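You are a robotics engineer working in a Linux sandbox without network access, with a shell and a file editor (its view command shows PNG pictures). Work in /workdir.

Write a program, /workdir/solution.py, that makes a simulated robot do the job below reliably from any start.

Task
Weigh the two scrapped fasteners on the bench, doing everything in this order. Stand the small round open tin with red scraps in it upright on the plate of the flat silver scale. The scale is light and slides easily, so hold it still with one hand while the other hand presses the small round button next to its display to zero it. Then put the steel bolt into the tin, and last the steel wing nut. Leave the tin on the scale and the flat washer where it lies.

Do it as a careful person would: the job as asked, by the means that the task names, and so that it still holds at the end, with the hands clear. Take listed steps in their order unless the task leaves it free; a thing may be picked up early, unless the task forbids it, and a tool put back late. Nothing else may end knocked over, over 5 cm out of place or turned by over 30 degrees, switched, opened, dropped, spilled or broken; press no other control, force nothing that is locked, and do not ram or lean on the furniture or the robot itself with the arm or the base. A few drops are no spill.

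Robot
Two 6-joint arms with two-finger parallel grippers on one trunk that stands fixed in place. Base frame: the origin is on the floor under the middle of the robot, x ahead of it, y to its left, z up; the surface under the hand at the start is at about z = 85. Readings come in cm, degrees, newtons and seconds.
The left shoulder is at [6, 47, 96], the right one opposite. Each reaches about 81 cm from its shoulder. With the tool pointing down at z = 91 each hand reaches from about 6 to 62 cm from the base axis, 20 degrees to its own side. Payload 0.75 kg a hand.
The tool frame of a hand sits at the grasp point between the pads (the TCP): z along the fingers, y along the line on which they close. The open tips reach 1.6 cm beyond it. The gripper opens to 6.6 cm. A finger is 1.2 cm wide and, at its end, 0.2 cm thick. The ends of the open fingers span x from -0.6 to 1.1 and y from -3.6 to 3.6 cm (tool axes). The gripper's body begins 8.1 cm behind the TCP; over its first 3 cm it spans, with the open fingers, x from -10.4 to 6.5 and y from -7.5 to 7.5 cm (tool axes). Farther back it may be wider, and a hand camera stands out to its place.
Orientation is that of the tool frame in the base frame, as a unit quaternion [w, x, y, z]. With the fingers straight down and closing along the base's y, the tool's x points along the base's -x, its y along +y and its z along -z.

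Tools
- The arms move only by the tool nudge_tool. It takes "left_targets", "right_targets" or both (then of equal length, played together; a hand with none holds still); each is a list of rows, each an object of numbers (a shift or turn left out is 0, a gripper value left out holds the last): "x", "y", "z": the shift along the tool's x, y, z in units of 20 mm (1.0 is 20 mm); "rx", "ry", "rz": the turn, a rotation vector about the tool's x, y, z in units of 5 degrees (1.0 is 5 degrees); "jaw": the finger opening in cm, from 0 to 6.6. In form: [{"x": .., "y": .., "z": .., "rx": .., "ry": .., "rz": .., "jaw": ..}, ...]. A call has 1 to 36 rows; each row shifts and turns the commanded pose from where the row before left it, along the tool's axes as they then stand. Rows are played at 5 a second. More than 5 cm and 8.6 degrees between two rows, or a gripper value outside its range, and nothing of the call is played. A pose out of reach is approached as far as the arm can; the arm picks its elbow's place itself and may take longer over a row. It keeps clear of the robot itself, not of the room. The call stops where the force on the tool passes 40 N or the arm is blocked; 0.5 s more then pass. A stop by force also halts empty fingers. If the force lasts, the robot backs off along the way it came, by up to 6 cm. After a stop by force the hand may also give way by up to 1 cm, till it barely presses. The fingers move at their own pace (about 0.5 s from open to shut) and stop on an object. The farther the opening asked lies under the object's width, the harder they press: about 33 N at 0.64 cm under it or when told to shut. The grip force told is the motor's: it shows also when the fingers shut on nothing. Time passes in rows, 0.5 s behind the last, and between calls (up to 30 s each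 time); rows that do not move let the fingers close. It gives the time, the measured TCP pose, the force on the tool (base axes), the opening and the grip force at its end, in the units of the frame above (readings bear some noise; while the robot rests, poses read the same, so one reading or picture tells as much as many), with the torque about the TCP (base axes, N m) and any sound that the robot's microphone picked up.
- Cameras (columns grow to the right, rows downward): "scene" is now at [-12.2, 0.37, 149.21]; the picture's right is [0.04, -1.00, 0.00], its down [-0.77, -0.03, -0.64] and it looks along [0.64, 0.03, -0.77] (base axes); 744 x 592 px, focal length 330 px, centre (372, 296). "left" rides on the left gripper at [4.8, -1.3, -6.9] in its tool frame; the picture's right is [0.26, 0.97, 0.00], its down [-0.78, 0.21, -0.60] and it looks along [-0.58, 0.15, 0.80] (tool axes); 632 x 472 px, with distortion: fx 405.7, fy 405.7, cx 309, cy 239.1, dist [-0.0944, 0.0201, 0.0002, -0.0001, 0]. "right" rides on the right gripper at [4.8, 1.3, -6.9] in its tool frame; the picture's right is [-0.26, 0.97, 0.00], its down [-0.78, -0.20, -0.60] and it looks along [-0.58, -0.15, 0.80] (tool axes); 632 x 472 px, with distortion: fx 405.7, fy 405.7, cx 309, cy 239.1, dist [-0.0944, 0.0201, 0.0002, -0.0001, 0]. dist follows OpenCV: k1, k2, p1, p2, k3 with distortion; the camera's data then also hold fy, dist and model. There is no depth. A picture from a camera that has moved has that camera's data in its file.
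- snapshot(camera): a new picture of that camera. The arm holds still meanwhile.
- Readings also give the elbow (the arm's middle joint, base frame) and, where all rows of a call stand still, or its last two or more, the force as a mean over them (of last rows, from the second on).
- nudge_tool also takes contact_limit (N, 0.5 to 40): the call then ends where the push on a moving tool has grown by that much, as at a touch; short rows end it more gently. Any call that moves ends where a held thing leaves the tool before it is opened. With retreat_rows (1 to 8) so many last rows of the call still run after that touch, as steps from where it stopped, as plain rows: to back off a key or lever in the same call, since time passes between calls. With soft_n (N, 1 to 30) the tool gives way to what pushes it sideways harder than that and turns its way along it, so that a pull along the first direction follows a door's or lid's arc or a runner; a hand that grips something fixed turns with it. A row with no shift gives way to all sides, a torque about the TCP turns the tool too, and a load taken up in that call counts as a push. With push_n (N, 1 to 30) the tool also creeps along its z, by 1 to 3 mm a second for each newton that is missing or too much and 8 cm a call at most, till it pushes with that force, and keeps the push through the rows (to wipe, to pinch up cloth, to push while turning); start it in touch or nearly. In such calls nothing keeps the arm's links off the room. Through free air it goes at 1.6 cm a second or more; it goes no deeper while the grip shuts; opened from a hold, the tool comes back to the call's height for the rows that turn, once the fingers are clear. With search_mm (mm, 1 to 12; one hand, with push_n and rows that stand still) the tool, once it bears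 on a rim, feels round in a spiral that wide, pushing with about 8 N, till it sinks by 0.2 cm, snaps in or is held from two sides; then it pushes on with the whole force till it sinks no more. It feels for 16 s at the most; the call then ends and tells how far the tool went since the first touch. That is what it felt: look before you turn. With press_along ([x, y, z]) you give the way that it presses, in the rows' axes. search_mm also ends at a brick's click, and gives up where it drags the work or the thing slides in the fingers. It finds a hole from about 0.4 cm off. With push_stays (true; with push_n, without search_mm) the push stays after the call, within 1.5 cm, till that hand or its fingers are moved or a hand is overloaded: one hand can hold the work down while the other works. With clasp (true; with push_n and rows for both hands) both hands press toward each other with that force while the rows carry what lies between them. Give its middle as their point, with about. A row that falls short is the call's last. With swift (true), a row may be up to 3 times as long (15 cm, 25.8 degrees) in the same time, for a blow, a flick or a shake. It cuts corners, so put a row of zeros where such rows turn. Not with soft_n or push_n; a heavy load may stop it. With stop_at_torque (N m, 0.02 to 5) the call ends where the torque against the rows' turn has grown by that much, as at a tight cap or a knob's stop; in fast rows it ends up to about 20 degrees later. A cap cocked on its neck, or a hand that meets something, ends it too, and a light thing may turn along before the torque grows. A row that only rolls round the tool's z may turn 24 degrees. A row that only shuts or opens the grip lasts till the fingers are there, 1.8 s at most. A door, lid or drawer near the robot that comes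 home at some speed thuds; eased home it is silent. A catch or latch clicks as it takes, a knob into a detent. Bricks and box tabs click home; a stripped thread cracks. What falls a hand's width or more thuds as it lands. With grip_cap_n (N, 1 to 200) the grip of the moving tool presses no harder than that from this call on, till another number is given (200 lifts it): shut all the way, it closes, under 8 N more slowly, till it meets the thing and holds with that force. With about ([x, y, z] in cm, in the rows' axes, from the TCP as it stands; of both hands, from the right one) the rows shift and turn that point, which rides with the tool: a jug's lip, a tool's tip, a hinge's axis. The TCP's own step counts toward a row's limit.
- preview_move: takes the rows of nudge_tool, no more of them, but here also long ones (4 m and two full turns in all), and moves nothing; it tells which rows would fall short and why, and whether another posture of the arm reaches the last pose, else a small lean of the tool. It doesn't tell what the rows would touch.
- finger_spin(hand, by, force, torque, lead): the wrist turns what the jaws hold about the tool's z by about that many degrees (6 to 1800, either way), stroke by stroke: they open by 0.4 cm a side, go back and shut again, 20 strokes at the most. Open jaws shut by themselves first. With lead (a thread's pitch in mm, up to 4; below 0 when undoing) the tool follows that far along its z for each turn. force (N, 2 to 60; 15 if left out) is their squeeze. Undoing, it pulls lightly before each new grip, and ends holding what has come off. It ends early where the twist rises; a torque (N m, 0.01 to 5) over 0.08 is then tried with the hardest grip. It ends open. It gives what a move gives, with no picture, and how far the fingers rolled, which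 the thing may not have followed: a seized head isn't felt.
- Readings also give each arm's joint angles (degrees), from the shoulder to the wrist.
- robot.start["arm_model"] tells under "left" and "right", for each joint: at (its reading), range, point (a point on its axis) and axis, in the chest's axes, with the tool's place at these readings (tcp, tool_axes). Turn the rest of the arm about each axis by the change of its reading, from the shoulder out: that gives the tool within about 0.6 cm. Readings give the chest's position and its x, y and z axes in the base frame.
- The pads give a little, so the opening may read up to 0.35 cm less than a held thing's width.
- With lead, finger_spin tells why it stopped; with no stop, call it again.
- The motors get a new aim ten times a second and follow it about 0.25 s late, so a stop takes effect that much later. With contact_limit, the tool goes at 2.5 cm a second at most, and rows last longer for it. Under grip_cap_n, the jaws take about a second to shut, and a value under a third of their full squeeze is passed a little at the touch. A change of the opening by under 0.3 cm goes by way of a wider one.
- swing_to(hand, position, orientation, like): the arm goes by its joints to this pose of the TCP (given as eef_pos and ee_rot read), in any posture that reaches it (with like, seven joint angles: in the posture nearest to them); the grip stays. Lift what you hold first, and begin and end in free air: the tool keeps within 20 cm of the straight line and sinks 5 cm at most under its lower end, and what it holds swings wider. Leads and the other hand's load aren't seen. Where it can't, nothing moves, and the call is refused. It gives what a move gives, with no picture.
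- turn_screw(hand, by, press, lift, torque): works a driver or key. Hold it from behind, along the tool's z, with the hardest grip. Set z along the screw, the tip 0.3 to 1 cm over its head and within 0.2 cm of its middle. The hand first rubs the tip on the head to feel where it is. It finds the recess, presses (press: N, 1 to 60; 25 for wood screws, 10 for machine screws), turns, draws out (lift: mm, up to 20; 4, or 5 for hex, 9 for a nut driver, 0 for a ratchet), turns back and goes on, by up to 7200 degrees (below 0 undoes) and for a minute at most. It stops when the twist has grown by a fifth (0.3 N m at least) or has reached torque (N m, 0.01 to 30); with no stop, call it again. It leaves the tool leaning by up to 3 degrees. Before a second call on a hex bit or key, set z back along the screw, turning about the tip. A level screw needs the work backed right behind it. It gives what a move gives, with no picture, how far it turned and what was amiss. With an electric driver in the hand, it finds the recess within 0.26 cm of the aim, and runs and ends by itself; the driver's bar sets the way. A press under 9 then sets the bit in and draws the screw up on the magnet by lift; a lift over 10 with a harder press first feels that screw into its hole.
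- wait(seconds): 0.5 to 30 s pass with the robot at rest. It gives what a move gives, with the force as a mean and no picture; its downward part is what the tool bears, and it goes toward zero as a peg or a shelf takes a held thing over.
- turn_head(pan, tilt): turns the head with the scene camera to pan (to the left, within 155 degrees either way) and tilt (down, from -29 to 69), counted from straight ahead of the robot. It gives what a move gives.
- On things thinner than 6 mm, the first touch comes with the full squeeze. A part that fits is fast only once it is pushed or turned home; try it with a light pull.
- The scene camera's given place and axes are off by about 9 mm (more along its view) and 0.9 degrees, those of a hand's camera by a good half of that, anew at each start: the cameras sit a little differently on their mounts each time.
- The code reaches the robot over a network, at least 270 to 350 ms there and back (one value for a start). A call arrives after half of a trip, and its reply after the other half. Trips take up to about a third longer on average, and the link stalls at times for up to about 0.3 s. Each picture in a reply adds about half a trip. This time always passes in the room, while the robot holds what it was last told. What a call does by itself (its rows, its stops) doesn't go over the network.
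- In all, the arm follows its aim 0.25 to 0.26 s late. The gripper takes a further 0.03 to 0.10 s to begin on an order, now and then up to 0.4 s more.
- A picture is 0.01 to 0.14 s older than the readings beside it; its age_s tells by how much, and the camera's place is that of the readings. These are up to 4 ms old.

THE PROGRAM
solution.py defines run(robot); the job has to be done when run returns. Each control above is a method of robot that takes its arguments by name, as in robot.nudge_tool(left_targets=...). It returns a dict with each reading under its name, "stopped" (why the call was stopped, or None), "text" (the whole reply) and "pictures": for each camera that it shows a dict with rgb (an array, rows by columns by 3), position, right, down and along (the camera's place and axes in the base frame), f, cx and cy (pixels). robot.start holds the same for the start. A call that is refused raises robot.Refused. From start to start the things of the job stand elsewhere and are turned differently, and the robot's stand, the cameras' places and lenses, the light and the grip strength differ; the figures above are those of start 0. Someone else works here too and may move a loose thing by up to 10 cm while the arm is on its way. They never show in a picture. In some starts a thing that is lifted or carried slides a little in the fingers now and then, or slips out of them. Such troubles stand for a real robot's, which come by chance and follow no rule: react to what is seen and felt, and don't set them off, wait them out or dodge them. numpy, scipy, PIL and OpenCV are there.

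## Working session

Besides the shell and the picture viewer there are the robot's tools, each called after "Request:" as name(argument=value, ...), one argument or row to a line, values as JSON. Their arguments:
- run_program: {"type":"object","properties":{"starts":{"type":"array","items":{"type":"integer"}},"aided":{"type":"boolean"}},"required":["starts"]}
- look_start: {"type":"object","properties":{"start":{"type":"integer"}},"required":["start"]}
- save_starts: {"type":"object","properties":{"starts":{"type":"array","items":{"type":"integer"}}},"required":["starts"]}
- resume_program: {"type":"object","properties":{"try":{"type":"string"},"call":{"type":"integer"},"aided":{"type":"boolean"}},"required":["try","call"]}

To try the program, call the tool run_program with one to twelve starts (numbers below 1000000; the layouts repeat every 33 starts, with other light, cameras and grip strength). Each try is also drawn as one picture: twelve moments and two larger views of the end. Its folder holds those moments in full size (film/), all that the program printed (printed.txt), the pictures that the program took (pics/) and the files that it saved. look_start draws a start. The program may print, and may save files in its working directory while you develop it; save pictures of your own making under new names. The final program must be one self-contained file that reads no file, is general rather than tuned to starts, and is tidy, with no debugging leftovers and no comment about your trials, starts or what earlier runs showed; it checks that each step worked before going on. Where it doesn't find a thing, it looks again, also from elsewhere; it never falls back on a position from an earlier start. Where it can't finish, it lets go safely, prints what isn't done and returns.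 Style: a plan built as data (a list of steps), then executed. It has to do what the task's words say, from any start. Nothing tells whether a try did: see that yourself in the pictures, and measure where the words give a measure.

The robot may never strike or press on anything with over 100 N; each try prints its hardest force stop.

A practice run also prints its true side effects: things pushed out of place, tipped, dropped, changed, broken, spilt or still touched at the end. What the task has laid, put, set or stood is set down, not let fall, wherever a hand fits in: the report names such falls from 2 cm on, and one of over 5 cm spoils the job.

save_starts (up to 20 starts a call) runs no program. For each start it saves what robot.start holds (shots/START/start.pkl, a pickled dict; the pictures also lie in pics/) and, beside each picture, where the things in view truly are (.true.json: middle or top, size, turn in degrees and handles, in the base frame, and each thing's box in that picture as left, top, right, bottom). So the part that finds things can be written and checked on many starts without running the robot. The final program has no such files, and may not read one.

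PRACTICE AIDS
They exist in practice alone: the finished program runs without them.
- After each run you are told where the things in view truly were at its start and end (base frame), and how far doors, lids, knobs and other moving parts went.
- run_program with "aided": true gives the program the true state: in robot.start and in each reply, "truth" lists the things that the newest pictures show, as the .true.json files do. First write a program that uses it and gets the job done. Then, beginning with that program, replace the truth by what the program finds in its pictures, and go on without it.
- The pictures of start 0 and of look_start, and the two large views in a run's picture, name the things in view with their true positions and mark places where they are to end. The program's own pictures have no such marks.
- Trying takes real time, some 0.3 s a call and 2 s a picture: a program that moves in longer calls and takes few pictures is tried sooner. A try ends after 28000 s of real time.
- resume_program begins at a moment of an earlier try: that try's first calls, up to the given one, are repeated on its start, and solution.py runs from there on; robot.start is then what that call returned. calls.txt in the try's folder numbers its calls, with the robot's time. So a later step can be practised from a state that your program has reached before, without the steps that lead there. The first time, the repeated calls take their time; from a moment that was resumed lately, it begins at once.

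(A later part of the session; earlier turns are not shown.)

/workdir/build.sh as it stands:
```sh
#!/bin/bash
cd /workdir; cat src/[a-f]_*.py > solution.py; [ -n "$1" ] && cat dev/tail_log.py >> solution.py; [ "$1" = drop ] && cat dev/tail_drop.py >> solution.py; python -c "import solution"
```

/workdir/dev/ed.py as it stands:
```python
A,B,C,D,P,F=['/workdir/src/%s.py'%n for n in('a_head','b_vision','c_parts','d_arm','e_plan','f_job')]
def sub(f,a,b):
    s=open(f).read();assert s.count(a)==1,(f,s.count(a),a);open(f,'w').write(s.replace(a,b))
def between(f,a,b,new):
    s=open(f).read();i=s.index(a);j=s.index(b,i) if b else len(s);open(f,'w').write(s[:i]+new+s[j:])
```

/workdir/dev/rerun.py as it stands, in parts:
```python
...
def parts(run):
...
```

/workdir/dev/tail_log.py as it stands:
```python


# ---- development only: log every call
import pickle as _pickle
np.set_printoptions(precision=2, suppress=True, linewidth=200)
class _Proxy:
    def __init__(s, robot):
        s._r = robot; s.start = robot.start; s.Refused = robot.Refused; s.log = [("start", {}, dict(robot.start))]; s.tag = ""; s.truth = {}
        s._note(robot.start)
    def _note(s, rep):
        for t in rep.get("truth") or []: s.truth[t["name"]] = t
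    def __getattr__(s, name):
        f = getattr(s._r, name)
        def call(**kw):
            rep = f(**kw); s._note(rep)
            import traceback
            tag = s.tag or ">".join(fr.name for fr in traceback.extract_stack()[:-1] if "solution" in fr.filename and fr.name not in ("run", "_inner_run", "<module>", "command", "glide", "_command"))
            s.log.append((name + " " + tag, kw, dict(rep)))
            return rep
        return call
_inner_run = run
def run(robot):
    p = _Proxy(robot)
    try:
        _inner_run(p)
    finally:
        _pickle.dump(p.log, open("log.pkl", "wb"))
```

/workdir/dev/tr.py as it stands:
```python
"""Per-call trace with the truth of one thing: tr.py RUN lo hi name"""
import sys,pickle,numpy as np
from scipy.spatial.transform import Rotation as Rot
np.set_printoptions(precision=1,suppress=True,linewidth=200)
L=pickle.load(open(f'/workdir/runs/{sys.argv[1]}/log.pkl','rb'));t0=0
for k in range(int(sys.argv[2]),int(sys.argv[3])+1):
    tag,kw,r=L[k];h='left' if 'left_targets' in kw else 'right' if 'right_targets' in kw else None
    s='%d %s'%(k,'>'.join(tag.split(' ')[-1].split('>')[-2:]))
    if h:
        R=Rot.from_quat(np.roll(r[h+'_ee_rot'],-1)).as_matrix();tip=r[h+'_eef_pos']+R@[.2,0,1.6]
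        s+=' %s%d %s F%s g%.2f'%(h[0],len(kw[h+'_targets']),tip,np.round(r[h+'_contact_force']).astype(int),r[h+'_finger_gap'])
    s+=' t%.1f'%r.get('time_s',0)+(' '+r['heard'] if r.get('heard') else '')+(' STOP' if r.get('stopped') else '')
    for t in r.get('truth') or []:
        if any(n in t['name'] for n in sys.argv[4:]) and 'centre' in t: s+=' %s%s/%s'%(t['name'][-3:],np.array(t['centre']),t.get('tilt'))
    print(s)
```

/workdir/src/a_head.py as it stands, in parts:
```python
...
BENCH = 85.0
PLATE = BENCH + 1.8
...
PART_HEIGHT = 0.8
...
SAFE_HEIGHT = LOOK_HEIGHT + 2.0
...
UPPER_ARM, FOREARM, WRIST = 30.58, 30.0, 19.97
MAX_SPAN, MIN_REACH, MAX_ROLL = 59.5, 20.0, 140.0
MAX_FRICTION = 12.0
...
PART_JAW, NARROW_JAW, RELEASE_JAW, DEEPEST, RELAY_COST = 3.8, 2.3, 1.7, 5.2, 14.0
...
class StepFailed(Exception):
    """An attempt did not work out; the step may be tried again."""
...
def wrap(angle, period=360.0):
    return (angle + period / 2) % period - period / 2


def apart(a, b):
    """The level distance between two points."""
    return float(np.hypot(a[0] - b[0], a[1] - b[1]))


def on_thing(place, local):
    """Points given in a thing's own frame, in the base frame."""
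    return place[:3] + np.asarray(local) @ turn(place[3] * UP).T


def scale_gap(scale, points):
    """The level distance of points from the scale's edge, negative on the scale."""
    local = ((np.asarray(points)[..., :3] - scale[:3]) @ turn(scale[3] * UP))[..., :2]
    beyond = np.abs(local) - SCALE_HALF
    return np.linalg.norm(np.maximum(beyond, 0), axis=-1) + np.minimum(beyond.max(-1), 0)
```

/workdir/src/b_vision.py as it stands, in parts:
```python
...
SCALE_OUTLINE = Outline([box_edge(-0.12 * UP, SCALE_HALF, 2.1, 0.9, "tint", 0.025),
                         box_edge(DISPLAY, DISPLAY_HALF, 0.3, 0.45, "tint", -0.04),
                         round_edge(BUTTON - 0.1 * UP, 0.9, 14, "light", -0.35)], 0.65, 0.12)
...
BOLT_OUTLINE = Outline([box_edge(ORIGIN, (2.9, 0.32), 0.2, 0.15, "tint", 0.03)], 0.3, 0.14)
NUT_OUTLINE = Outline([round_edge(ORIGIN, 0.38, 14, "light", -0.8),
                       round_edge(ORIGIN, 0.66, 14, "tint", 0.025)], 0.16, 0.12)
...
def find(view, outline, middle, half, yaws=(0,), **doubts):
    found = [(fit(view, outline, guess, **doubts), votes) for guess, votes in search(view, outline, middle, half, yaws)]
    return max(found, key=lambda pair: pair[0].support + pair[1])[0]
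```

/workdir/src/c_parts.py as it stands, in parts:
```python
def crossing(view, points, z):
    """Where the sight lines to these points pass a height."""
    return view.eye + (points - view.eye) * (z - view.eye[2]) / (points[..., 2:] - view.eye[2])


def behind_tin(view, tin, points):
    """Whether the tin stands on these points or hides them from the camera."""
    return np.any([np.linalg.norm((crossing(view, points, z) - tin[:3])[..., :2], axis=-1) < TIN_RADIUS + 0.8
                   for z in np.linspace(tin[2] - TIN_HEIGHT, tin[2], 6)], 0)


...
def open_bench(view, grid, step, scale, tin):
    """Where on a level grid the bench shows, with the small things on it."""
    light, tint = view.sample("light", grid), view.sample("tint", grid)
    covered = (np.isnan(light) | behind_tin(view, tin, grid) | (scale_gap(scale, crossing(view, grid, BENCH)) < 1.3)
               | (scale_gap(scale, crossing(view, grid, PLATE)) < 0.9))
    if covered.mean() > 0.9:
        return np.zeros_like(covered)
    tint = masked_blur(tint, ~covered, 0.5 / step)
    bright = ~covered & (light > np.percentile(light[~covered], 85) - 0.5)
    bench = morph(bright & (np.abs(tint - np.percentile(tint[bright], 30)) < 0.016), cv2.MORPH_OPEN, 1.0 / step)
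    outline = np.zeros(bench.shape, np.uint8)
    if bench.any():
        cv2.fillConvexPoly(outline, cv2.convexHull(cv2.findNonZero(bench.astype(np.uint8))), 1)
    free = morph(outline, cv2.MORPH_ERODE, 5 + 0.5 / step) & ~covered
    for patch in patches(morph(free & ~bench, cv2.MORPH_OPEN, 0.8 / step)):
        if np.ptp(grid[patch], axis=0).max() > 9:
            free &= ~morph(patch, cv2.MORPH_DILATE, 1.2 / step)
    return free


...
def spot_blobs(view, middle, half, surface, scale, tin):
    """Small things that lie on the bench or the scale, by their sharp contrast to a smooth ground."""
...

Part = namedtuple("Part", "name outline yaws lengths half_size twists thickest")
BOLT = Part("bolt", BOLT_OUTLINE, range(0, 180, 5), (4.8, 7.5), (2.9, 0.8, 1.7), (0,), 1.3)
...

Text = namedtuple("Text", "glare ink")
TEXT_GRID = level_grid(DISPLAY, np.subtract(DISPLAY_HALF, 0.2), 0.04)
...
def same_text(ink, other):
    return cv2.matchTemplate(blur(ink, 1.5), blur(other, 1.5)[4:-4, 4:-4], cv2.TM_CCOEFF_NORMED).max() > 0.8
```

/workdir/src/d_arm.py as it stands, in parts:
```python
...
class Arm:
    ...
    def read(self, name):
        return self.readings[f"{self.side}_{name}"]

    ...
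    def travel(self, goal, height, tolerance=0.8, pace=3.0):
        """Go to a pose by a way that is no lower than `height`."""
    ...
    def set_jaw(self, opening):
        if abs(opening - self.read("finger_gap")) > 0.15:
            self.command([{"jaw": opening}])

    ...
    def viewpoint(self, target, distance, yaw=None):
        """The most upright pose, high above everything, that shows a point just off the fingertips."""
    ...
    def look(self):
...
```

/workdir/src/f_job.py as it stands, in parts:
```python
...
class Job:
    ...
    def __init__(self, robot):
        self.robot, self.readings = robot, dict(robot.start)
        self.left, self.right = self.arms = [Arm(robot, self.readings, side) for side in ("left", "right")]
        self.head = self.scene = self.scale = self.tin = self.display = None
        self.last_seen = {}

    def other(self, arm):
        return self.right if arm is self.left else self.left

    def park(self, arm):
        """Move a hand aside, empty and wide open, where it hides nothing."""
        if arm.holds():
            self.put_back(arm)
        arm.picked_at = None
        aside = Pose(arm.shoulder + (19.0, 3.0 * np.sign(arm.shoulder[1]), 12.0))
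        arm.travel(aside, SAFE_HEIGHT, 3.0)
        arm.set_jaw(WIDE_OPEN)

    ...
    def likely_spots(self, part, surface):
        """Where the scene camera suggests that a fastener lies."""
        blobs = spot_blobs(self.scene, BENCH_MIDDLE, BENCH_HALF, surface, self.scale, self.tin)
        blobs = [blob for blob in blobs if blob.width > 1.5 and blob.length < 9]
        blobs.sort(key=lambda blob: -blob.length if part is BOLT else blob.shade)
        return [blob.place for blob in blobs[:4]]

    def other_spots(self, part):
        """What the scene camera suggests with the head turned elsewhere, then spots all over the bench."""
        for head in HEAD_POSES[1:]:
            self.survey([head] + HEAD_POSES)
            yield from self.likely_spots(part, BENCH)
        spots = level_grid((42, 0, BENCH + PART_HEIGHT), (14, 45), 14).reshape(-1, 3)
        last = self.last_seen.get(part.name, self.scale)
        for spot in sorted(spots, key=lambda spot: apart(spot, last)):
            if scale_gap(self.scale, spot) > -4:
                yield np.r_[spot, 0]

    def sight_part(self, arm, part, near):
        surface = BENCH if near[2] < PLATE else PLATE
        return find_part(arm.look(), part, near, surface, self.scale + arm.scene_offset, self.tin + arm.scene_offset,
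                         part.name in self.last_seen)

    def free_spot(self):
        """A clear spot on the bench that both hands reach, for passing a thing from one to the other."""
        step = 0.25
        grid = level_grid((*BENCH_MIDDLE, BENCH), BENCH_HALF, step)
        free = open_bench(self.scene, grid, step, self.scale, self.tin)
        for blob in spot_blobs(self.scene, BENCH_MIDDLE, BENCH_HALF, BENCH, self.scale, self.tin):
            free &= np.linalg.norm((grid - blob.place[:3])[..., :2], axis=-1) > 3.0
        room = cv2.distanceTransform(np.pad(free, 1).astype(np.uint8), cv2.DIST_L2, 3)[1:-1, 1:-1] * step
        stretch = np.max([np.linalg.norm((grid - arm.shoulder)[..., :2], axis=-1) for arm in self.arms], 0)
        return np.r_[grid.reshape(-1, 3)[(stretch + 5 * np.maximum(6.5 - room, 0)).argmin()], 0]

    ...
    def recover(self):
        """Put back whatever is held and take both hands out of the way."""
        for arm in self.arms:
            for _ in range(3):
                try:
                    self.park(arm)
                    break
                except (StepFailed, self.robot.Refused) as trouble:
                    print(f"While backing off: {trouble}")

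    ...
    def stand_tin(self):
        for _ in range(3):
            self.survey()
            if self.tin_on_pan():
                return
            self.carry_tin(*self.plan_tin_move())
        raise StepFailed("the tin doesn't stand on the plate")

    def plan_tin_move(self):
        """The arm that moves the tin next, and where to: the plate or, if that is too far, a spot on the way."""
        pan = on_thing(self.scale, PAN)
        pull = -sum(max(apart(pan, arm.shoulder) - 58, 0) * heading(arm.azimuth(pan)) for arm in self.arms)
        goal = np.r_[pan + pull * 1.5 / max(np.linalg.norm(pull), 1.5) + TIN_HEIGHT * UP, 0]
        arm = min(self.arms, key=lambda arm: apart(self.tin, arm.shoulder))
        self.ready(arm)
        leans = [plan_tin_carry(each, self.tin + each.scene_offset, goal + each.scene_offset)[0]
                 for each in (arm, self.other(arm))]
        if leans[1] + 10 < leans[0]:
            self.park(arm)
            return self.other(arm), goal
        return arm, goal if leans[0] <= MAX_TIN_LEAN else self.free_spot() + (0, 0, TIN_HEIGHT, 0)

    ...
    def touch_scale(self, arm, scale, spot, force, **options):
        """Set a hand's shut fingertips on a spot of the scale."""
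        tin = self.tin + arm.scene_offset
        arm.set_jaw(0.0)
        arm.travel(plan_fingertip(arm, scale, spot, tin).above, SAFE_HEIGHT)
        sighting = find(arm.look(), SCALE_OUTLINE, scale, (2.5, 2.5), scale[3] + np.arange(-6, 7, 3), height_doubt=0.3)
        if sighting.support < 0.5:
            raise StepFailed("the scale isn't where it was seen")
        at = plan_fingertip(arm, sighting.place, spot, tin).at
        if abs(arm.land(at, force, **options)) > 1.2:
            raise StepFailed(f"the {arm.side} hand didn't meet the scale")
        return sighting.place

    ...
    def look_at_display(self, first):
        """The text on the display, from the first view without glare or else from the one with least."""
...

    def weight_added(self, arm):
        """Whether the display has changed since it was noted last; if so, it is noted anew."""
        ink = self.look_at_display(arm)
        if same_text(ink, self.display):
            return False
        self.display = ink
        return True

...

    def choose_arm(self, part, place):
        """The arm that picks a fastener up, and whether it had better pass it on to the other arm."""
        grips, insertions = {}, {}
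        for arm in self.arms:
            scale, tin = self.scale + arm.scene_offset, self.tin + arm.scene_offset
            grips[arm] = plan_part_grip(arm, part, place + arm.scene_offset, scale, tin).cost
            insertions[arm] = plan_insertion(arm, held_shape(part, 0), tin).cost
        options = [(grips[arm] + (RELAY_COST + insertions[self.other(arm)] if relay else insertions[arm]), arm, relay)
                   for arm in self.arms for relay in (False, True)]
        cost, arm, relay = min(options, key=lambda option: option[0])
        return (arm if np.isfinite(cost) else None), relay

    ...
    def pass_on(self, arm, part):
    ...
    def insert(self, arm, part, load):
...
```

View /workdir/pics/tin.png

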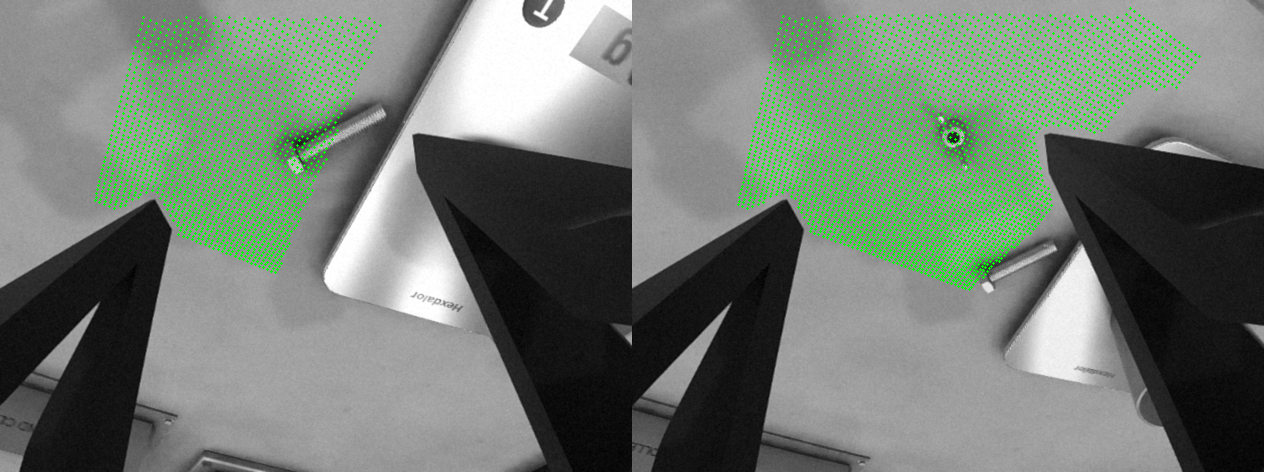

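```bash
cd /workdir && python - <<'E'
import sys;sys.path.insert(0,'dev')
from ed import *
sub(C,'''    covered = (np.isnan(light) | behind_tin(view, tin, grid) | (scale_gap(scale, crossing(view, grid, BENCH)) < 1.3)
               | (scale_gap(scale, crossing(view, grid, PLATE)) < 0.9))
''','''    behind_scale = np.minimum(*(scale_gap(scale, crossing(view, grid, z)) for z in (BENCH, PLATE))) < 1.0
    covered = np.isnan(light) | behind_tin(view, tin, grid) | behind_scale
''')
sub(C,'''cv2.findNonZero(bench.astype(np.uint8))''','''cv2.findNonZero((bench | behind_scale).astype(np.uint8))''')
between(C,'Part = namedtuple','Text = namedtuple','''Part = namedtuple("Part", "name outline yaws support lengths half_size twists thickest")
BOLT = Part("bolt", BOLT_OUTLINE, range(0, 180, 5), 0.58, (4.8, 7.5), (2.9, 0.8, 1.7), (0,), 1.3)
WING_NUT = Part("wing nut", NUT_OUTLINE, (0,), 0.72, (2.0, 4.8), (1.9, 0.6, 1.9), (0, -15, 15, -30, 30), 2.2)


def find_part(view, part, near, surface, scale, tin, tumbled):
    """A fastener's place in a close view. One that has tumbled may lie in any way, so its size has to do."""
    faintest, longest = (0.12, part.lengths[1]) if surface == BENCH else (0.25, 9.0)
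    blobs = [blob for blob in spot_blobs(view, near, (10, 10), surface, scale, tin) if blob.width > 1.1]
    blobs.sort(key=lambda blob: apart(blob.place, near))
    for blob in blobs:
        sighting = find(view, part.outline, blob.place, [part.half_size[0]] * 2, part.yaws)
        plain = surface == BENCH and blob.length > part.lengths[0]
        if sighting.support > (part.support if plain else 0.75):
            return np.r_[sighting.place[:3], (sighting if part is BOLT else blob).place[3]]
    for blob in blobs if tumbled else ():
        washer = surface == BENCH and blob.length < 3.1 and blob.width > 0.75 * blob.length
        if part.lengths[0] < blob.length < longest and blob.contrast > faintest and not washer:
            return blob.place
    return None


''')
between(F,'    def weight_added','    def choose_arm','''    def weight_added(self, part, arm):
        """Whether the display has changed since the fastener's turn came."""
        self.display = self.look_at_display(arm)
        return not same_text(self.display, self.display_before[part.name])

    # The fasteners

    def put_in_tin(self, part):
        self.display_before.setdefault(part.name, self.display)
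        for _ in range(3):
            self.stand_tin()
            place = self.find_fastener(part, self.likely_spots(part, BENCH))
            if place is None and part.name in self.last_seen and self.weight_added(part, self.right):
                # It has left the fingers over the scale, so it is in the tin unless it lies on the plate.
                place = self.find_fastener(part, self.plate_spots(part))
                if place is None:
                    return
            if place is None:
                place = self.find_fastener(part, self.other_spots(part))
            if place is None:
                raise StepFailed(f"the {part.name} can't be found")
            arm, relay = self.choose_arm(part, place)
            load = self.pick_up(arm, part, place + arm.scene_offset)
            if relay:
                self.pass_on(arm, part)
            else:
                self.insert(arm, part, load)
                if self.weight_added(part, arm):
                    return
                raise StepFailed(f"the display shows no weight of the {part.name}")
        raise StepFailed(f"the {part.name} is still on the bench")

''')
between(F,'        return (arm if np.isfinite(cost)','        for _ in range(3):\n            way = plan_part_grip','''        if not np.isfinite(cost):
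            raise StepFailed(f"the {part.name} lies where no hand can grip it")
        return arm, relay

    def find_fastener(self, part, spots):
        """Look closely at these spots until the fastener shows; its place as the scene camera counts, or None."""
        for spot in spots:
            arm = self.nearest_arm(spot)
            if apart(spot, arm.shoulder) < MAX_REACH:
                self.park(self.other(arm))
                arm.travel(arm.viewpoint(spot + arm.scene_offset, 21), SAFE_HEIGHT, 2.0)
                place = self.sight_part(arm, part, spot + arm.scene_offset)
                if place is not None:
                    return place - arm.scene_offset
        return None

    def pick_up(self, arm, part, place):
        """Returns the held fastener's shape in the tool frame."""
        scale, tin = self.scale + arm.scene_offset, self.tin + arm.scene_offset
        self.park(self.other(arm))
        arm.set_jaw(PART_JAW)
''')
sub(F,'''    def park(self, arm):''','''    def nearest_arm(self, point):
        return min(self.arms, key=lambda arm: apart(point, arm.shoulder))

    def park(self, arm):''')
sub(F,"        arm = min(self.arms, key=lambda arm: apart(self.tin, arm.shoulder))\n","        arm = self.nearest_arm(self.tin)\n")
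sub(F,"        self.last_seen = {}\n","        self.last_seen, self.display_before = {}, {}\n")
sub(F,'''    def other_spots(self, part):''','''    def plate_spots(self, part):
        corners = on_thing(self.scale, [(x, y, PART_HEIGHT) for x in (-6, 6) for y in (-6, 6)])
        return self.likely_spots(part, PLATE) + [np.r_[corner, 0] for corner in corners]

    def other_spots(self, part):''')
sub(A,"MAX_SPAN, MIN_REACH, MAX_ROLL = 59.5, 20.0, 140.0","MAX_SPAN, MIN_REACH, MAX_REACH, MAX_ROLL = 59.5, 20.0, 71.0, 140.0")
E
python dev/rerun.py 018_start200 | tail -1; for r in 018_start208; do python dev/t_part.py $r; done;  python dev/t_part.py $(ls runs | grep -E '^01[2-4]') | grep -o '[0-9]* [lr] [bw] [^|]*' | awk -F'[ ,]' '{n++; if ($4=="NONE" || $4*$4+$5*$5>5 || $6*$6>100) printf "%s; ",$0} END{print n}'
```

```text
79 b  0.3 0.3 | 86 b  0.2 0.2 | 109 b  - 0.5 | 113 b  - 0.6 | 117 b  - - | 121 b P 6.7 - | 127 b P - - | 135 b  - 0.5 | 139 b  - 0.4 | 142 b  - - | 147 b P 6.5 - | 152 b P - - | 160 b  - 0.4 | 164 b  - 0.6 | 167 b  - - | 172 b P 6.5 - | 177 b P 7.1 - | 195 b  - 0.5 | 199 b  - 0.7 | 203 b  - - | 207 b P 6.5 - | 214 b P 7.0 - | 
08 76 r b 1.4,-1.1,-3 | 83 r b 1.1,-0.8,-3 | 101 r b 1.8,-0.7,-5 | 107 r b 1.6,-0.0,-6 | 140 r w 1.7,-1.1,-5 | 146 r w 1.3,-0.7,-3 | 165 r w NONE | 168 r w NONE | 170 r w NONE | 173 r w 1.7,-1.1,-35 | 175 r w NONE | 182 r w NONE | 187 r w 1.3,-0.1,-1 | 195 l w NONE | 200 r w NONE | 202 r w NONE | 207 r w NONE | 
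93 r b NONE ; 125 r w 0.3,0.7,-38 ; 94
```

```bash
cd /workdir && python dev/t_part.py $(ls runs | grep -E '^01[3-4]') | grep -e '-38' ; python dev/t_part.py 014_start197:125 013_start175:125 013_start186:125 014_start196:125 2>&1 | grep -B1 direct | cut -c1-250
```

```text
86 78 r b -0.3,0.7,1 | 83 r b -0.1,0.4,2 | 118 r w -0.3,0.7,-2 | 125 r w 0.3,0.7,-38 | 130 r w 0.1,0.5,2 | 136 r w -0.0,0.7,3 | 
86 78 r b -0.3,0.7,1 | 83 r b -0.1,0.4,2 | 118 r w -0.3,0.7,-2 | 125 r w 0.3,0.7,-38 | 
   [('1.5', '3.6', '1.2', '1.00')] direct 1.00
```

```bash
cd /workdir && ./build.sh drop
```

```text
(no output)
```

Request:
run_program(
  starts=[200,202,213,219,228],
  aided=true,
)

```text
start 200: the program ran to its end; ended at 248 s after 140 calls; force stops 0; side effects: none; picture: runs/019_start200/film.png
truly, at the start (base frame, cm): scrap tin middle [27.7, 28.8, 88.5], turned -35.0 degrees; check scale pan top [39.1, -2.5, 86.8], turned -82.0 degrees; check scale middle [37.3, -2.8, 85.9], turned -82.0 degrees; check scale tare button middle [29.6, -9.5, 86.9], slid to -0.0 (shut 0.0, open 0.2); bolt middle [35.0, -30.4, 85.9], turned 96.0 degrees; wing nut middle [33.7, -22.2, 86.0], turned 53.0 degrees; washer middle [27.0, 12.4, 85.1], turned -90.0 degrees; used post cap middle [27.7, 28.8, 86.0], turned -35.0 degrees; used post cap middle [29.3, 30.1, 86.0], turned -35.0 degrees; right bench drawer middle [37.9, 10.0, 71.9], slid to 0.0 (shut 0.0, open 38.0)
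truly, at the end (base frame, cm): scrap tin middle [37.9, -2.0, 90.3], turned -50.0 degrees; check scale middle [37.3, -2.8, 85.9], turned -82.0 degrees; check scale tare button middle [29.6, -9.5, 86.9], slid to -0.0 (shut 0.0, open 0.2); bolt middle [43.7, -11.7, 87.0], turned 74.0 degrees; wing nut middle [33.7, -22.2, 86.0], turned 53.0 degrees; dark tray middle [61.5, 53.0, 87.5], turned -89.0 degrees
truly, parts that move: check scale tare button slides from 0 (shut) to 2 (open) mm: -0 at the start, -0 to 1.5 on the way, -0 at the end; right bench drawer slides from 0 (shut) to 380 (open) mm: 0 at the start, 0 to 0 on the way, 0 at the end; direction dial turns from -40 (shut) to 40 (open) degrees: 40 at the start, 40 to 40 on the way, 40 at the end; lane dial turns from -135 (shut) to 135 (open) degrees: -135 at the start, -135 to -135 on the way, -135 at the end; START key slides from 0 (shut) to 5 (open) mm: -0 at the start, -0 to -0 on the way, -0 at the end
Done: stand the tin on the scale
Done: hold the scale and zero it
dropped bolt [ 37.75 -13.99 101.27]
Trying to put the bolt into the tin: the bolt isn't in the right hand
Trying to put the bolt into the tin: the bolt lies where no hand can grip it
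Trying to put the bolt into the tin: the bolt lies where no hand can grip it
Trying to put the bolt into the tin: the bolt lies where no hand can grip it
Trying to put the bolt into the tin: the bolt lies where no hand can grip it
Not done: put the bolt into the tin; put the wing nut into the tin; leave the tin on the scale with the hands clear

start 202: the program ran to its end; ended at 532 s after 307 calls; force stops 0; side effects: post cap tipped; picture: runs/019_start202/film.png
truly, at the start (base frame, cm): scrap tin middle [38.4, 36.2, 88.5], turned 108.0 degrees; check scale pan top [37.9, 14.5, 86.8], turned -82.0 degrees; check scale middle [36.1, 14.2, 85.9], turned -82.0 degrees; check scale tare button middle [28.4, 7.5, 86.9], slid to -0.0 (shut 0.0, open 0.2); bolt middle [36.4, -22.1, 85.9], turned -82.0 degrees; wing nut middle [35.7, -14.7, 86.0], turned 43.0 degrees; washer middle [27.0, 31.3, 85.1], turned -90.0 degrees; used post cap middle [36.3, 36.2, 86.0], turned 108.0 degrees; used post cap middle [38.4, 36.2, 86.0], turned 108.0 degrees; used post cap middle [40.5, 36.2, 86.0], turned 108.0 degrees
truly, at the end (base frame, cm): scrap tin middle [37.0, 13.1, 90.3], turned 109.0 degrees; check scale middle [36.1, 14.2, 85.9], turned -82.0 degrees; check scale tare button middle [28.4, 7.5, 86.9], slid to -0.0 (shut 0.0, open 0.2); bolt middle [37.5, 13.9, 88.0], turned -51.0 degrees; washer middle [27.0, 31.3, 85.1], turned -90.0 degrees; used post cap middle [38.0, 15.6, 88.3], turned 156.0 degrees; dark tray middle [61.5, 48.0, 87.5], turned -88.0 degrees
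truly, parts that move: check scale tare button slides from 0 (shut) to 2 (open) mm: -0 at the start, -0 to 2 on the way, -0 at the end; right bench drawer slides from 0 (shut) to 380 (open) mm: 0 at the start, 0 to 0 on the way, 0 at the end; lane dial turns from -135 (shut) to 135 (open) degrees: -135 at the start, -135 to -135 on the way, -135 at the end
Done: stand the tin on the scale
Done: hold the scale and zero it
dropped bolt [ 34.24  10.49 100.02]
Trying to put the bolt into the tin: the bolt isn't in the left hand
Done: put the bolt into the tin
dropped wing nut [31.35  6.13 99.87]
Trying to put the wing nut into the tin: the wing nut isn't in the left hand
Trying to put the wing nut into the tin: the wing nut isn't where it was seen
Done: put the wing nut into the tin
Done: leave the tin on the scale with the hands clear

start 213: the program ran to its end; ended at 432 s after 242 calls; force stops 0; side effects: none; picture: runs/019_start213/film.png
truly, at the start (base frame, cm): scrap tin middle [44.2, 22.2, 88.5], turned 97.0 degrees; check scale pan top [53.2, -0.7, 86.8], turned -78.0 degrees; check scale middle [51.4, -1.1, 85.9], turned -78.0 degrees; check scale tare button middle [44.2, -8.3, 86.9], slid to -0.0 (shut 0.0, open 0.2); bolt middle [35.2, -31.5, 85.9], turned -177.0 degrees; wing nut middle [62.9, -15.6, 86.0], turned 123.0 degrees; washer middle [35.9, 20.0, 85.1], turned -90.0 degrees; used post cap middle [44.2, 22.2, 86.0], turned 97.0 degrees; used post cap middle [46.3, 21.9, 86.0], turned 97.0 degrees; right bench drawer middle [42.9, 5.0, 71.9], slid to 0.0 (shut 0.0, open 38.0)
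truly, at the end (base frame, cm): scrap tin middle [51.3, -1.2, 90.3], turned 90.0 degrees; check scale pan top [53.2, -0.7, 86.8], turned -78.0 degrees; check scale middle [51.4, -1.1, 85.9], turned -78.0 degrees; check scale tare button middle [44.2, -8.4, 86.9], slid to -0.0 (shut 0.0, open 0.2); bolt middle [46.5, -7.5, 87.4], turned -105.0 degrees; wing nut middle [62.9, -15.6, 86.0], turned 123.0 degrees; washer middle [35.9, 20.0, 85.1], turned -90.0 degrees
truly, parts that move: check scale tare button slides from 0 (shut) to 2 (open) mm: -0 at the start, -0 to 2 on the way, -0 at the end; right bench drawer slides from 0 (shut) to 380 (open) mm: 0 at the start, 0 to 0 on the way, 0 at the end; lane dial turns from -135 (shut) to 135 (open) degrees: -135 at the start, -135 to -135 on the way, -135 at the end; power switch of the date coder turns from 8 (shut) to -8 (open) degrees: 8 at the start, 8 to 8 on the way, 8 at the end; direction dial turns from -40 (shut) to 40 (open) degrees: 40 at the start, 40 to 40 on the way, 40 at the end; START key slides from 0 (shut) to 5 (open) mm: -0 at the start, -0 to -0 on the way, -0 at the end; clamp dial turns from -40 (shut) to 40 (open) degrees: -40 at the start, -40 to -40 on the way, -40 at the end; STOP key slides from 0 (shut) to 5 (open) mm: -0 at the start, -0 to -0 on the way, -0 at the end
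Done: stand the tin on the scale
Done: hold the scale and zero it
dropped bolt [ 48.35  -8.36 101.09]
Trying to put the bolt into the tin: the bolt isn't in the right hand
Trying to put the bolt into the tin: the bolt isn't where it was seen
Trying to put the bolt into the tin: the bolt isn't where it was seen
Trying to put the bolt into the tin: the bolt isn't where it was seen
Trying to put the bolt into the tin: the bolt isn't where it was seen
Not done: put the bolt into the tin; put the wing nut into the tin; leave the tin on the scale with the hands clear

start 219: the program ran to its end; ended at 422 s after 219 calls; force stops 0; side effects: none; picture: runs/019_start219/film.png
truly, at the start (base frame, cm): scrap tin middle [35.7, 26.1, 88.5], turned 112.0 degrees; check scale pan top [36.2, 8.7, 86.8], turned -94.0 degrees; check scale middle [34.4, 8.8, 85.9], turned -94.0 degrees; check scale tare button middle [25.4, 3.9, 86.9], slid to -0.0 (shut 0.0, open 0.2); bolt middle [33.3, -17.5, 85.9], turned -71.0 degrees; wing nut middle [51.8, -18.4, 86.0], turned -103.0 degrees; used post cap middle [33.6, 25.9, 86.0], turned 112.0 degrees; used post cap middle [35.7, 26.1, 86.0], turned 112.0 degrees; washer middle [27.0, 25.2, 85.1], turned -90.0 degrees; used post cap middle [37.8, 26.3, 86.0], turned 112.0 degrees; right bench drawer middle [37.9, 5.0, 71.9], slid to 0.0 (shut 0.0, open 38.0)
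truly, at the end (base frame, cm): scrap tin middle [35.3, 6.7, 90.3], turned 107.0 degrees; check scale middle [34.4, 8.8, 85.9], turned -94.0 degrees; check scale tare button middle [25.4, 3.9, 86.9], slid to -0.0 (shut 0.0, open 0.2); bolt middle [35.3, 7.0, 88.8], turned 62.0 degrees; wing nut middle [35.3, 9.0, 87.8], turned 2.0 degrees; washer middle [27.0, 25.2, 85.1], turned -90.0 degrees; dark tray middle [61.5, 48.0, 87.5], turned -88.0 degrees
truly, parts that move: check scale tare button slides from 0 (shut) to 2 (open) mm: -0 at the start, -0 to 2 on the way, -0 at the end; right bench drawer slides from 0 (shut) to 380 (open) mm: 0 at the start, 0 to 0 on the way, 0 at the end; lane dial turns from -135 (shut) to 135 (open) degrees: -135 at the start, -135 to -135 on the way, -135 at the end; direction dial turns from -40 (shut) to 40 (open) degrees: 40 at the start, 40 to 40 on the way, 40 at the end; START key slides from 0 (shut) to 5 (open) mm: -0 at the start, -0 to -0 on the way, -0 at the end; clamp dial turns from -40 (shut) to 40 (open) degrees: -40 at the start, -40 to -40 on the way, -40 at the end; STOP key slides from 0 (shut) to 5 (open) mm: -0 at the start, -0 to -0 on the way, -0 at the end; power switch of the date coder turns from 8 (shut) to -8 (open) degrees: 8 at the start, 8 to 8 on the way, 8 at the end
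Done: stand the tin on the scale
Done: hold the scale and zero it
dropped bolt [ 33.72  -2.29 100.82]
Trying to put the bolt into the tin: the bolt isn't in the right hand
Done: put the bolt into the tin
dropped wing nut [38.6  -0.06 99.37]
Trying to put the wing nut into the tin: the wing nut isn't in the right hand
Trying to put the wing nut into the tin: the wing nut isn't where it was seen
Done: put the wing nut into the tin
Done: leave the tin on the scale with the hands clear

start 228: the program ran to its end; ended at 498 s after 280 calls; force stops 1, the hardest at 40 N; side effects: none; picture: runs/019_start228/film.png
truly, at the start (base frame, cm): scrap tin middle [42.5, 47.8, 88.5], turned 177.0 degrees; check scale pan top [47.4, 15.0, 86.8], turned -78.0 degrees; check scale middle [45.6, 14.6, 85.9], turned -78.0 degrees; check scale tare button middle [38.4, 7.4, 86.9], slid to -0.0 (shut 0.0, open 0.2); bolt middle [45.9, -20.3, 85.9], turned -25.0 degrees; wing nut middle [53.5, -14.0, 86.0], turned 115.0 degrees; washer middle [32.0, 31.9, 85.1], turned -90.0 degrees; used post cap middle [42.5, 47.8, 86.0], turned 177.0 degrees; used post cap middle [43.2, 49.8, 86.0], turned 177.0 degrees; right bench drawer middle [42.9, 5.0, 71.9], slid to 0.0 (shut 0.0, open 38.0)
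truly, at the end (base frame, cm): scrap tin middle [46.6, 14.2, 90.3], turned -177.0 degrees; check scale middle [45.6, 14.6, 85.9], turned -78.0 degrees; check scale tare button middle [38.3, 7.4, 86.9], slid to -0.0 (shut 0.0, open 0.2); bolt middle [47.0, 15.2, 88.0], turned -30.0 degrees; wing nut middle [47.0, 14.3, 89.3], turned 138.0 degrees; washer middle [32.0, 31.9, 85.1], turned -90.0 degrees
truly, parts that move: check scale tare button slides from 0 (shut) to 2 (open) mm: -0 at the start, -0 to 2 on the way, -0 at the end; right bench drawer slides from 0 (shut) to 380 (open) mm: 0 at the start, 0 to 0 on the way, 0 at the end; lane dial turns from -135 (shut) to 135 (open) degrees: -135 at the start, -135 to -135 on the way, -135 at the end; direction dial turns from -40 (shut) to 40 (open) degrees: 40 at the start, 40 to 40 on the way, 40 at the end; START key slides from 0 (shut) to 5 (open) mm: -0 at the start, -0 to -0 on the way, -0 at the end; power switch of the date coder turns from 8 (shut) to -8 (open) degrees: 8 at the start, 8 to 8 on the way, 8 at the end; clamp dial turns from -40 (shut) to 40 (open) degrees: -40 at the start, -40 to -40 on the way, -40 at the end
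Done: stand the tin on the scale
Done: hold the scale and zero it
dropped bolt [33.6   1.16 99.83]
Done: put the bolt into the tin
dropped wing nut [40.51  9.88 99.57]
Trying to put the wing nut into the tin: the wing nut isn't in the left hand
Done: put the wing nut into the tin
Done: leave the tin on the scale with the hands clear
```

```bash
cd /workdir && python dev/audit.py runs/019_start2{02,13,19,28} | cut -c1-600; python dev/rerun.py 019_start213 | tail -1;python dev/rerun.py 019_start219 | tail -1; python dev/rerun.py 019_start202 | tail -1
```

```text
start202 17:gripl 0.23 z88.4 L6 | 27:down z90.1 L6 | 61:click | 97:gripr 0.83 z85.0 L1 | 107:down z85.0 L1 | 129:gripl 0.83 z84.9 L2 | 135:GAP 0.00 z99.6 | 183:gripr 1.17 z85.0 L1 | 193:down z85.0 L1 | 219:gripl 1.17 z84.9 L2 | 223:thud | 223:GAP 0.00 z99.5 | 247:g nut->[28.9 14.4 87.8] | 285:gripl 1.33 z87.3 L29 | 298:in z88.7 L4 | END olt:IN nut:IN
start213 21:gripl 0.31 z89.2 L29 | 32:down z91.1 L30 | 69:click | 101:gripr 0.83 z85.0 L1 | 105:thud | 105:GAP 0.00 z100.3 | END olt:OUT[46.5 -7.5 87.4] nut:OUT[ 62.9 -15.6  86. ]
start219 18:gripl 0.20 z88.5 L3 | 28:down z90.3 L3 | 59:click | 89:gripr 0.84 z84.9 L1 | 93:thud | 93:GAP 0.00 z100.3 | 121:gripr 0.83 z85.2 L16 | 131:in z89.5 L18 | 155:gripr 1.15 z85.0 L1 | 160:thud | 160:GAP 0.00 z98.8 | 175:g nut->[31.8 -5.7 86. ] | 176:g nut->[29.4 -5.4 86. ] | 195:gripl 1.16 z85.0 L3 | 211:in z89.4 L3 | 211:g nut->[35.2  9.  87.8] | END olt:IN nut:IN
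start228 19:gripl 0.32 z88.4 L4 | 30:down z90.2 L2 | 59:click | 63:click | 99:gripr 0.83 z85.0 L3 | 109:down z85.1 L3 | 136:gripl 0.83 z85.2 L2 | 141:STOP[travel>move 40N] | 152:in z88.7 L2 | 177:gripr 1.16 z85.0 L6 | 189:down z85.2 L6 | 216:gripl 1.16 z85.2 L2 | 220:thud | 220:GAP 0.00 z99.4 | 258:gripl 1.17 z87.1 L10 | 272:in z88.8 L4 | END olt:IN nut:IN
89 b  0.3 0.3 | 95 b  0.4 0.4 | 116 b  - - | 121 b  - - | 130 b P 0.8 0.8 | 135 b P - - | 144 b  - - | 149 b  - - | 157 b P 0.9 0.9 | 161 b P 1.5 1.5 | 166 b P 0.5 0.5 | 173 b P - - | 181 b  - - | 186 b  - - | 195 b P 0.9 0.9 | 200 b P 2.3 2.3 | 206 b P 0.6 0.6 | 213 b P - - | 221 b  - - | 226 b  - - | 234 b P 0.9 0.9 | 238 b P - - | 
78 b  0.6 0.6 | 82 b  0.4 0.4 | 104 b  0.6 0.6 | 110 b  0.4 0.4 | 141 w  0.6 0.6 | 148 w  0.5 0.5 | 171 w  0.5 0.5 | 176 w  - - | 183 w  0.5 0.5 | 189 w  0.5 0.5 | 
87 b  0.5 0.4 | 91 b  0.6 0.6 | 116 b  0.6 0.6 | 123 b  1.1 1.1 | 145 b  - - | 149 b  - - | 160 b P - - | 162 b P - - | 164 b P - - | 166 b P - - | 172 w  0.6 0.6 | 178 w  0.5 0.5 | 203 w  0.6 0.6 | 211 w  1.4 1.4 | 233 w  - - | 244 w P 1.2 1.2 | 250 w P - - | 258 w  - - | 273 w P 0.9 0.9 | 278 w P 0.8 0.8 | 
```

```bash
cd /workdir && python dev/rerun.py 019_start213:130,135 | grep -A0 "^ \[" | cut -c1-300; python dev/tr.py 019_start228 56 65 button | cut -c1-130
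```

```text
 [('0.8', np.float64(6.1), np.float64(2.0), 0.26)] [ 0.01 -1.11]
--
 [('4.5', np.float64(10.8), np.float64(7.1), 0.3), ('3.1', np.float64(1.6), np.float64(0.8), 0.1)] [ 0.01 -1.11]
56 travel>move r15 [37.4  5.4 99.6] F[-11 -16  -5] g0.00 t105.2 ton[38.4  7.4 86.9]/None
57 travel>move r6 [38.5  7.6 92. ] F[-16 -24  -4] g0.00 t107.3 ton[38.4  7.4 86.9]/None
58 touch_scale>look t0.0 ton[38.4  7.4 86.9]/None
59 land>move r7 [38.4  8.3 87.2] F[21 28  2] g0.00 t110.3 click ton[38.4  7.4 86.8]/None
60 land>move r2 [38.2  8.2 88.8] F[19 28  0] g0.00 t111.6 ton[38.4  7.4 86.9]/None
61 land>lower r2 [38.4  8.4 88.4] F[17 24  3] g0.00 t112.9 ton[38.4  7.4 86.9]/None
62 land>lower r1 [38.2  8.4 87.9] F[16 24  2] g0.00 t114.0 ton[38.4  7.4 86.9]/None
63 land>touch_down r6 [38.3  8.5 87.1] F[14 22  8] g0.00 t116.1 click ton[38.4  7.4 86.7]/None
64 zero_scale>move r6 [38.1  8.2 90.4] F[-4 -6 -7] g0.00 t118.2 ton[38.4  7.4 86.9]/None
65 zero_scale>move r2 [38.2  8.3 91.7] F[16 22  0] g0.00 t119.6 ton[38.4  7.4 86.9]/None
```

View /workdir/pics/tin.png

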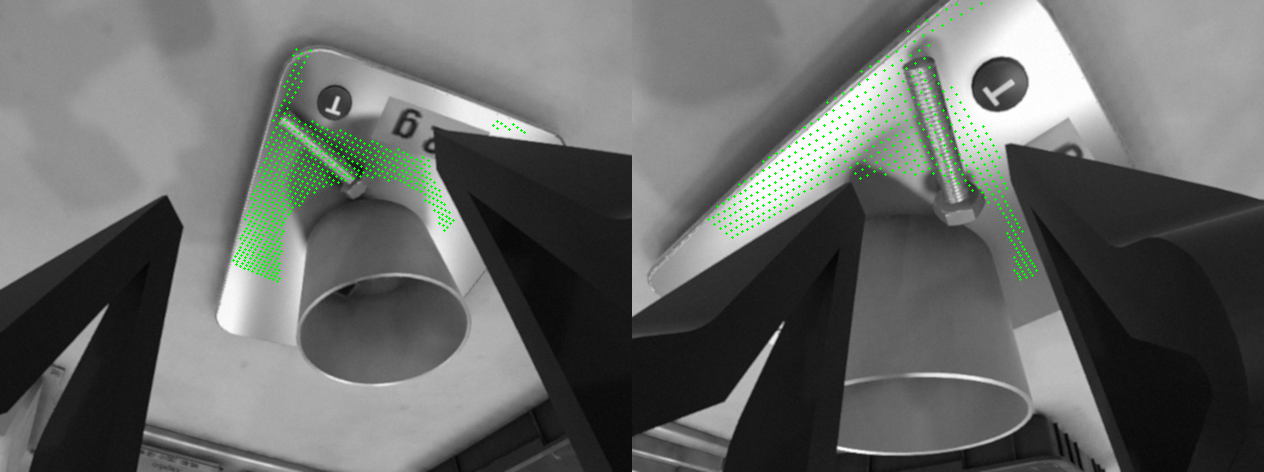

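```bash
cd /workdir && python - <<'E'
import sys;sys.path.insert(0,'dev')
from ed import *
between(F,'    def sight_part','    def free_spot','''    def sight_part(self, arm, part, near):
        view, scale = arm.look(), self.scale + arm.scene_offset
        sighting = find_scale_near(view, scale)
        offset = (sighting.place if sighting.support > 0.5 else scale) - self.scale
        surface = BENCH if near[2] < PLATE else PLATE
        return find_part(view, part, near, surface, self.scale + offset, self.tin + offset, part.name in self.last_seen)

''')
sub(F,"        sighting = find(arm.look(), SCALE_OUTLINE, scale, (2.5, 2.5), scale[3] + np.arange(-6, 7, 3), height_doubt=0.3)\n","        sighting = find_scale_near(arm.look(), scale)\n")
s=open(B).read().rstrip('\n')+'''


def find_scale_near(view, place):
    return find(view, SCALE_OUTLINE, place, (2.5, 2.5), place[3] + np.arange(-6, 7, 3), height_doubt=0.3)


'''
open(B,'w').write(s)
E
cat > dev/t_refit.py <<'E'
import sys;sys.path.insert(0,'/workdir/dev')
from rerun import *
for run in sys.argv[1:]:
    out=[]
    for k,v,part,(near,surface,scale,tin,tumbled),r,T in parts(run):
        s=find_scale_near(v,scale);off=(s.place if s.support>.5 else scale)-scale
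        now=find_part(v,part,near,surface,scale+off,tin+off,tumbled);t=T[part.name]
        f=lambda p:'-' if p is None else '%.1f/%.0f'%(apart(p,t['centre']),wrap(p[3]-t['yaw'],180))
        out.append('%d%s s%.2f %.1f,%.1f %s>%s'%(k,'P' if surface>BENCH else '',s.support,off[0],off[1],f(r),f(now)))
    print(run,' | '.join(out))
E
python dev/t_refit.py 019_start213 019_start202 018_start200 | grep ^01
```

```text
019_start213 89 s0.40 0.0,0.0 0.3/-1>0.3/-1 | 95 s0.00 0.0,0.0 0.4/-2>0.4/-2 | 116 s0.23 0.0,0.0 ->- | 121 s0.62 -1.5,-0.6 ->- | 130P s0.82 0.2,0.5 0.8/1>0.5/0 | 135P s0.73 0.3,0.8 ->1.4/3 | 144 s0.20 0.0,0.0 ->- | 149 s0.62 -1.7,-0.7 ->- | 157P s0.82 0.2,0.5 0.9/2>0.6/0 | 161P s0.73 0.2,0.7 1.5/42>1.5/6 | 166P s0.90 -0.1,0.8 0.5/8>0.3/6 | 173P s0.64 0.1,0.8 ->1.6/-56 | 181 s0.20 0.0,0.0 ->- | 186 s0.65 -1.5,-0.7 ->- | 195P s0.81 0.2,0.3 0.9/1>0.8/0 | 200P s0.73 0.2,0.6 2.3/47>1.7/3 | 206P s0.88 -0.0,0.6 0.6/7>0.6/5 | 213P s0.73 0.1,0.7 ->1.6/-48 | 221 s0.20 0.0,0.0 ->- | 226 s0.64 -1.5,-0.6 ->- | 234P s0.81 0.1,0.4 0.9/2>0.8/-0 | 238P s0.72 0.1,0.7 ->1.8/4
019_start202 87 s0.00 0.0,0.0 0.5/-1>0.4/-1 | 91 s0.03 0.0,0.0 0.6/1>0.6/1 | 116 s0.66 0.3,0.3 0.6/-1>0.6/-1 | 123 s0.03 0.0,0.0 1.1/1>1.1/1 | 145 s0.35 0.0,0.0 ->- | 149 s0.76 0.2,-0.2 ->- | 160P s0.90 -0.2,-0.3 ->- | 162P s0.82 0.0,-0.3 ->- | 164P s0.78 -0.0,-0.4 ->- | 166P s0.68 0.1,-0.5 ->- | 172 s0.33 0.0,0.0 0.6/1>0.6/1 | 178 s0.00 0.0,0.0 0.5/1>0.5/1 | 203 s0.71 -0.2,-0.1 0.6/0>0.6/0 | 211 s0.00 0.0,0.0 1.4/1>1.4/1 | 233 s0.78 0.2,-0.2 ->- | 244P s0.87 -0.1,-0.3 1.2/17>1.2/14 | 250P s0.97 -0.3,-0.1 ->- | 258 s0.80 0.2,-0.2 ->- | 273P s0.87 -0.0,-0.3 0.9/-1>0.9/-1 | 278P s0.79 0.1,-0.1 0.8/4>0.8/-2
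018_start200 79 s0.00 0.0,0.0 0.3/2>0.3/2 | 86 s0.40 0.0,0.0 0.2/-0>0.2/-0 | 109 s0.97 0.1,0.6 ->0.5/-1 | 113 s0.60 0.2,0.4 ->0.6/1 | 117 s0.68 -0.9,0.0 ->- | 121P s0.80 0.1,0.5 6.7/42>- | 127P s0.68 -0.1,0.4 ->- | 135 s0.92 0.1,0.6 ->0.5/-1 | 139 s0.60 0.2,0.4 ->0.4/1 | 142 s0.67 -1.0,0.0 ->- | 147P s0.80 0.1,0.5 6.5/42>- | 152P s0.60 -0.7,0.6 ->- | 160 s0.90 0.1,0.6 ->0.4/-1 | 164 s0.65 0.2,0.5 ->0.5/1 | 167 s0.62 -1.0,0.0 ->- | 172P s0.77 0.1,0.4 6.5/43>- | 177P s0.55 -0.2,0.4 7.1/32>- | 195 s0.89 0.0,0.6 ->0.5/-1 | 199 s0.68 0.1,0.4 ->0.7/0 | 203 s0.67 -1.0,0.0 ->- | 207P s0.82 0.1,0.4 6.5/43>- | 214P s0.60 -0.3,0.4 7.0/34>-
```

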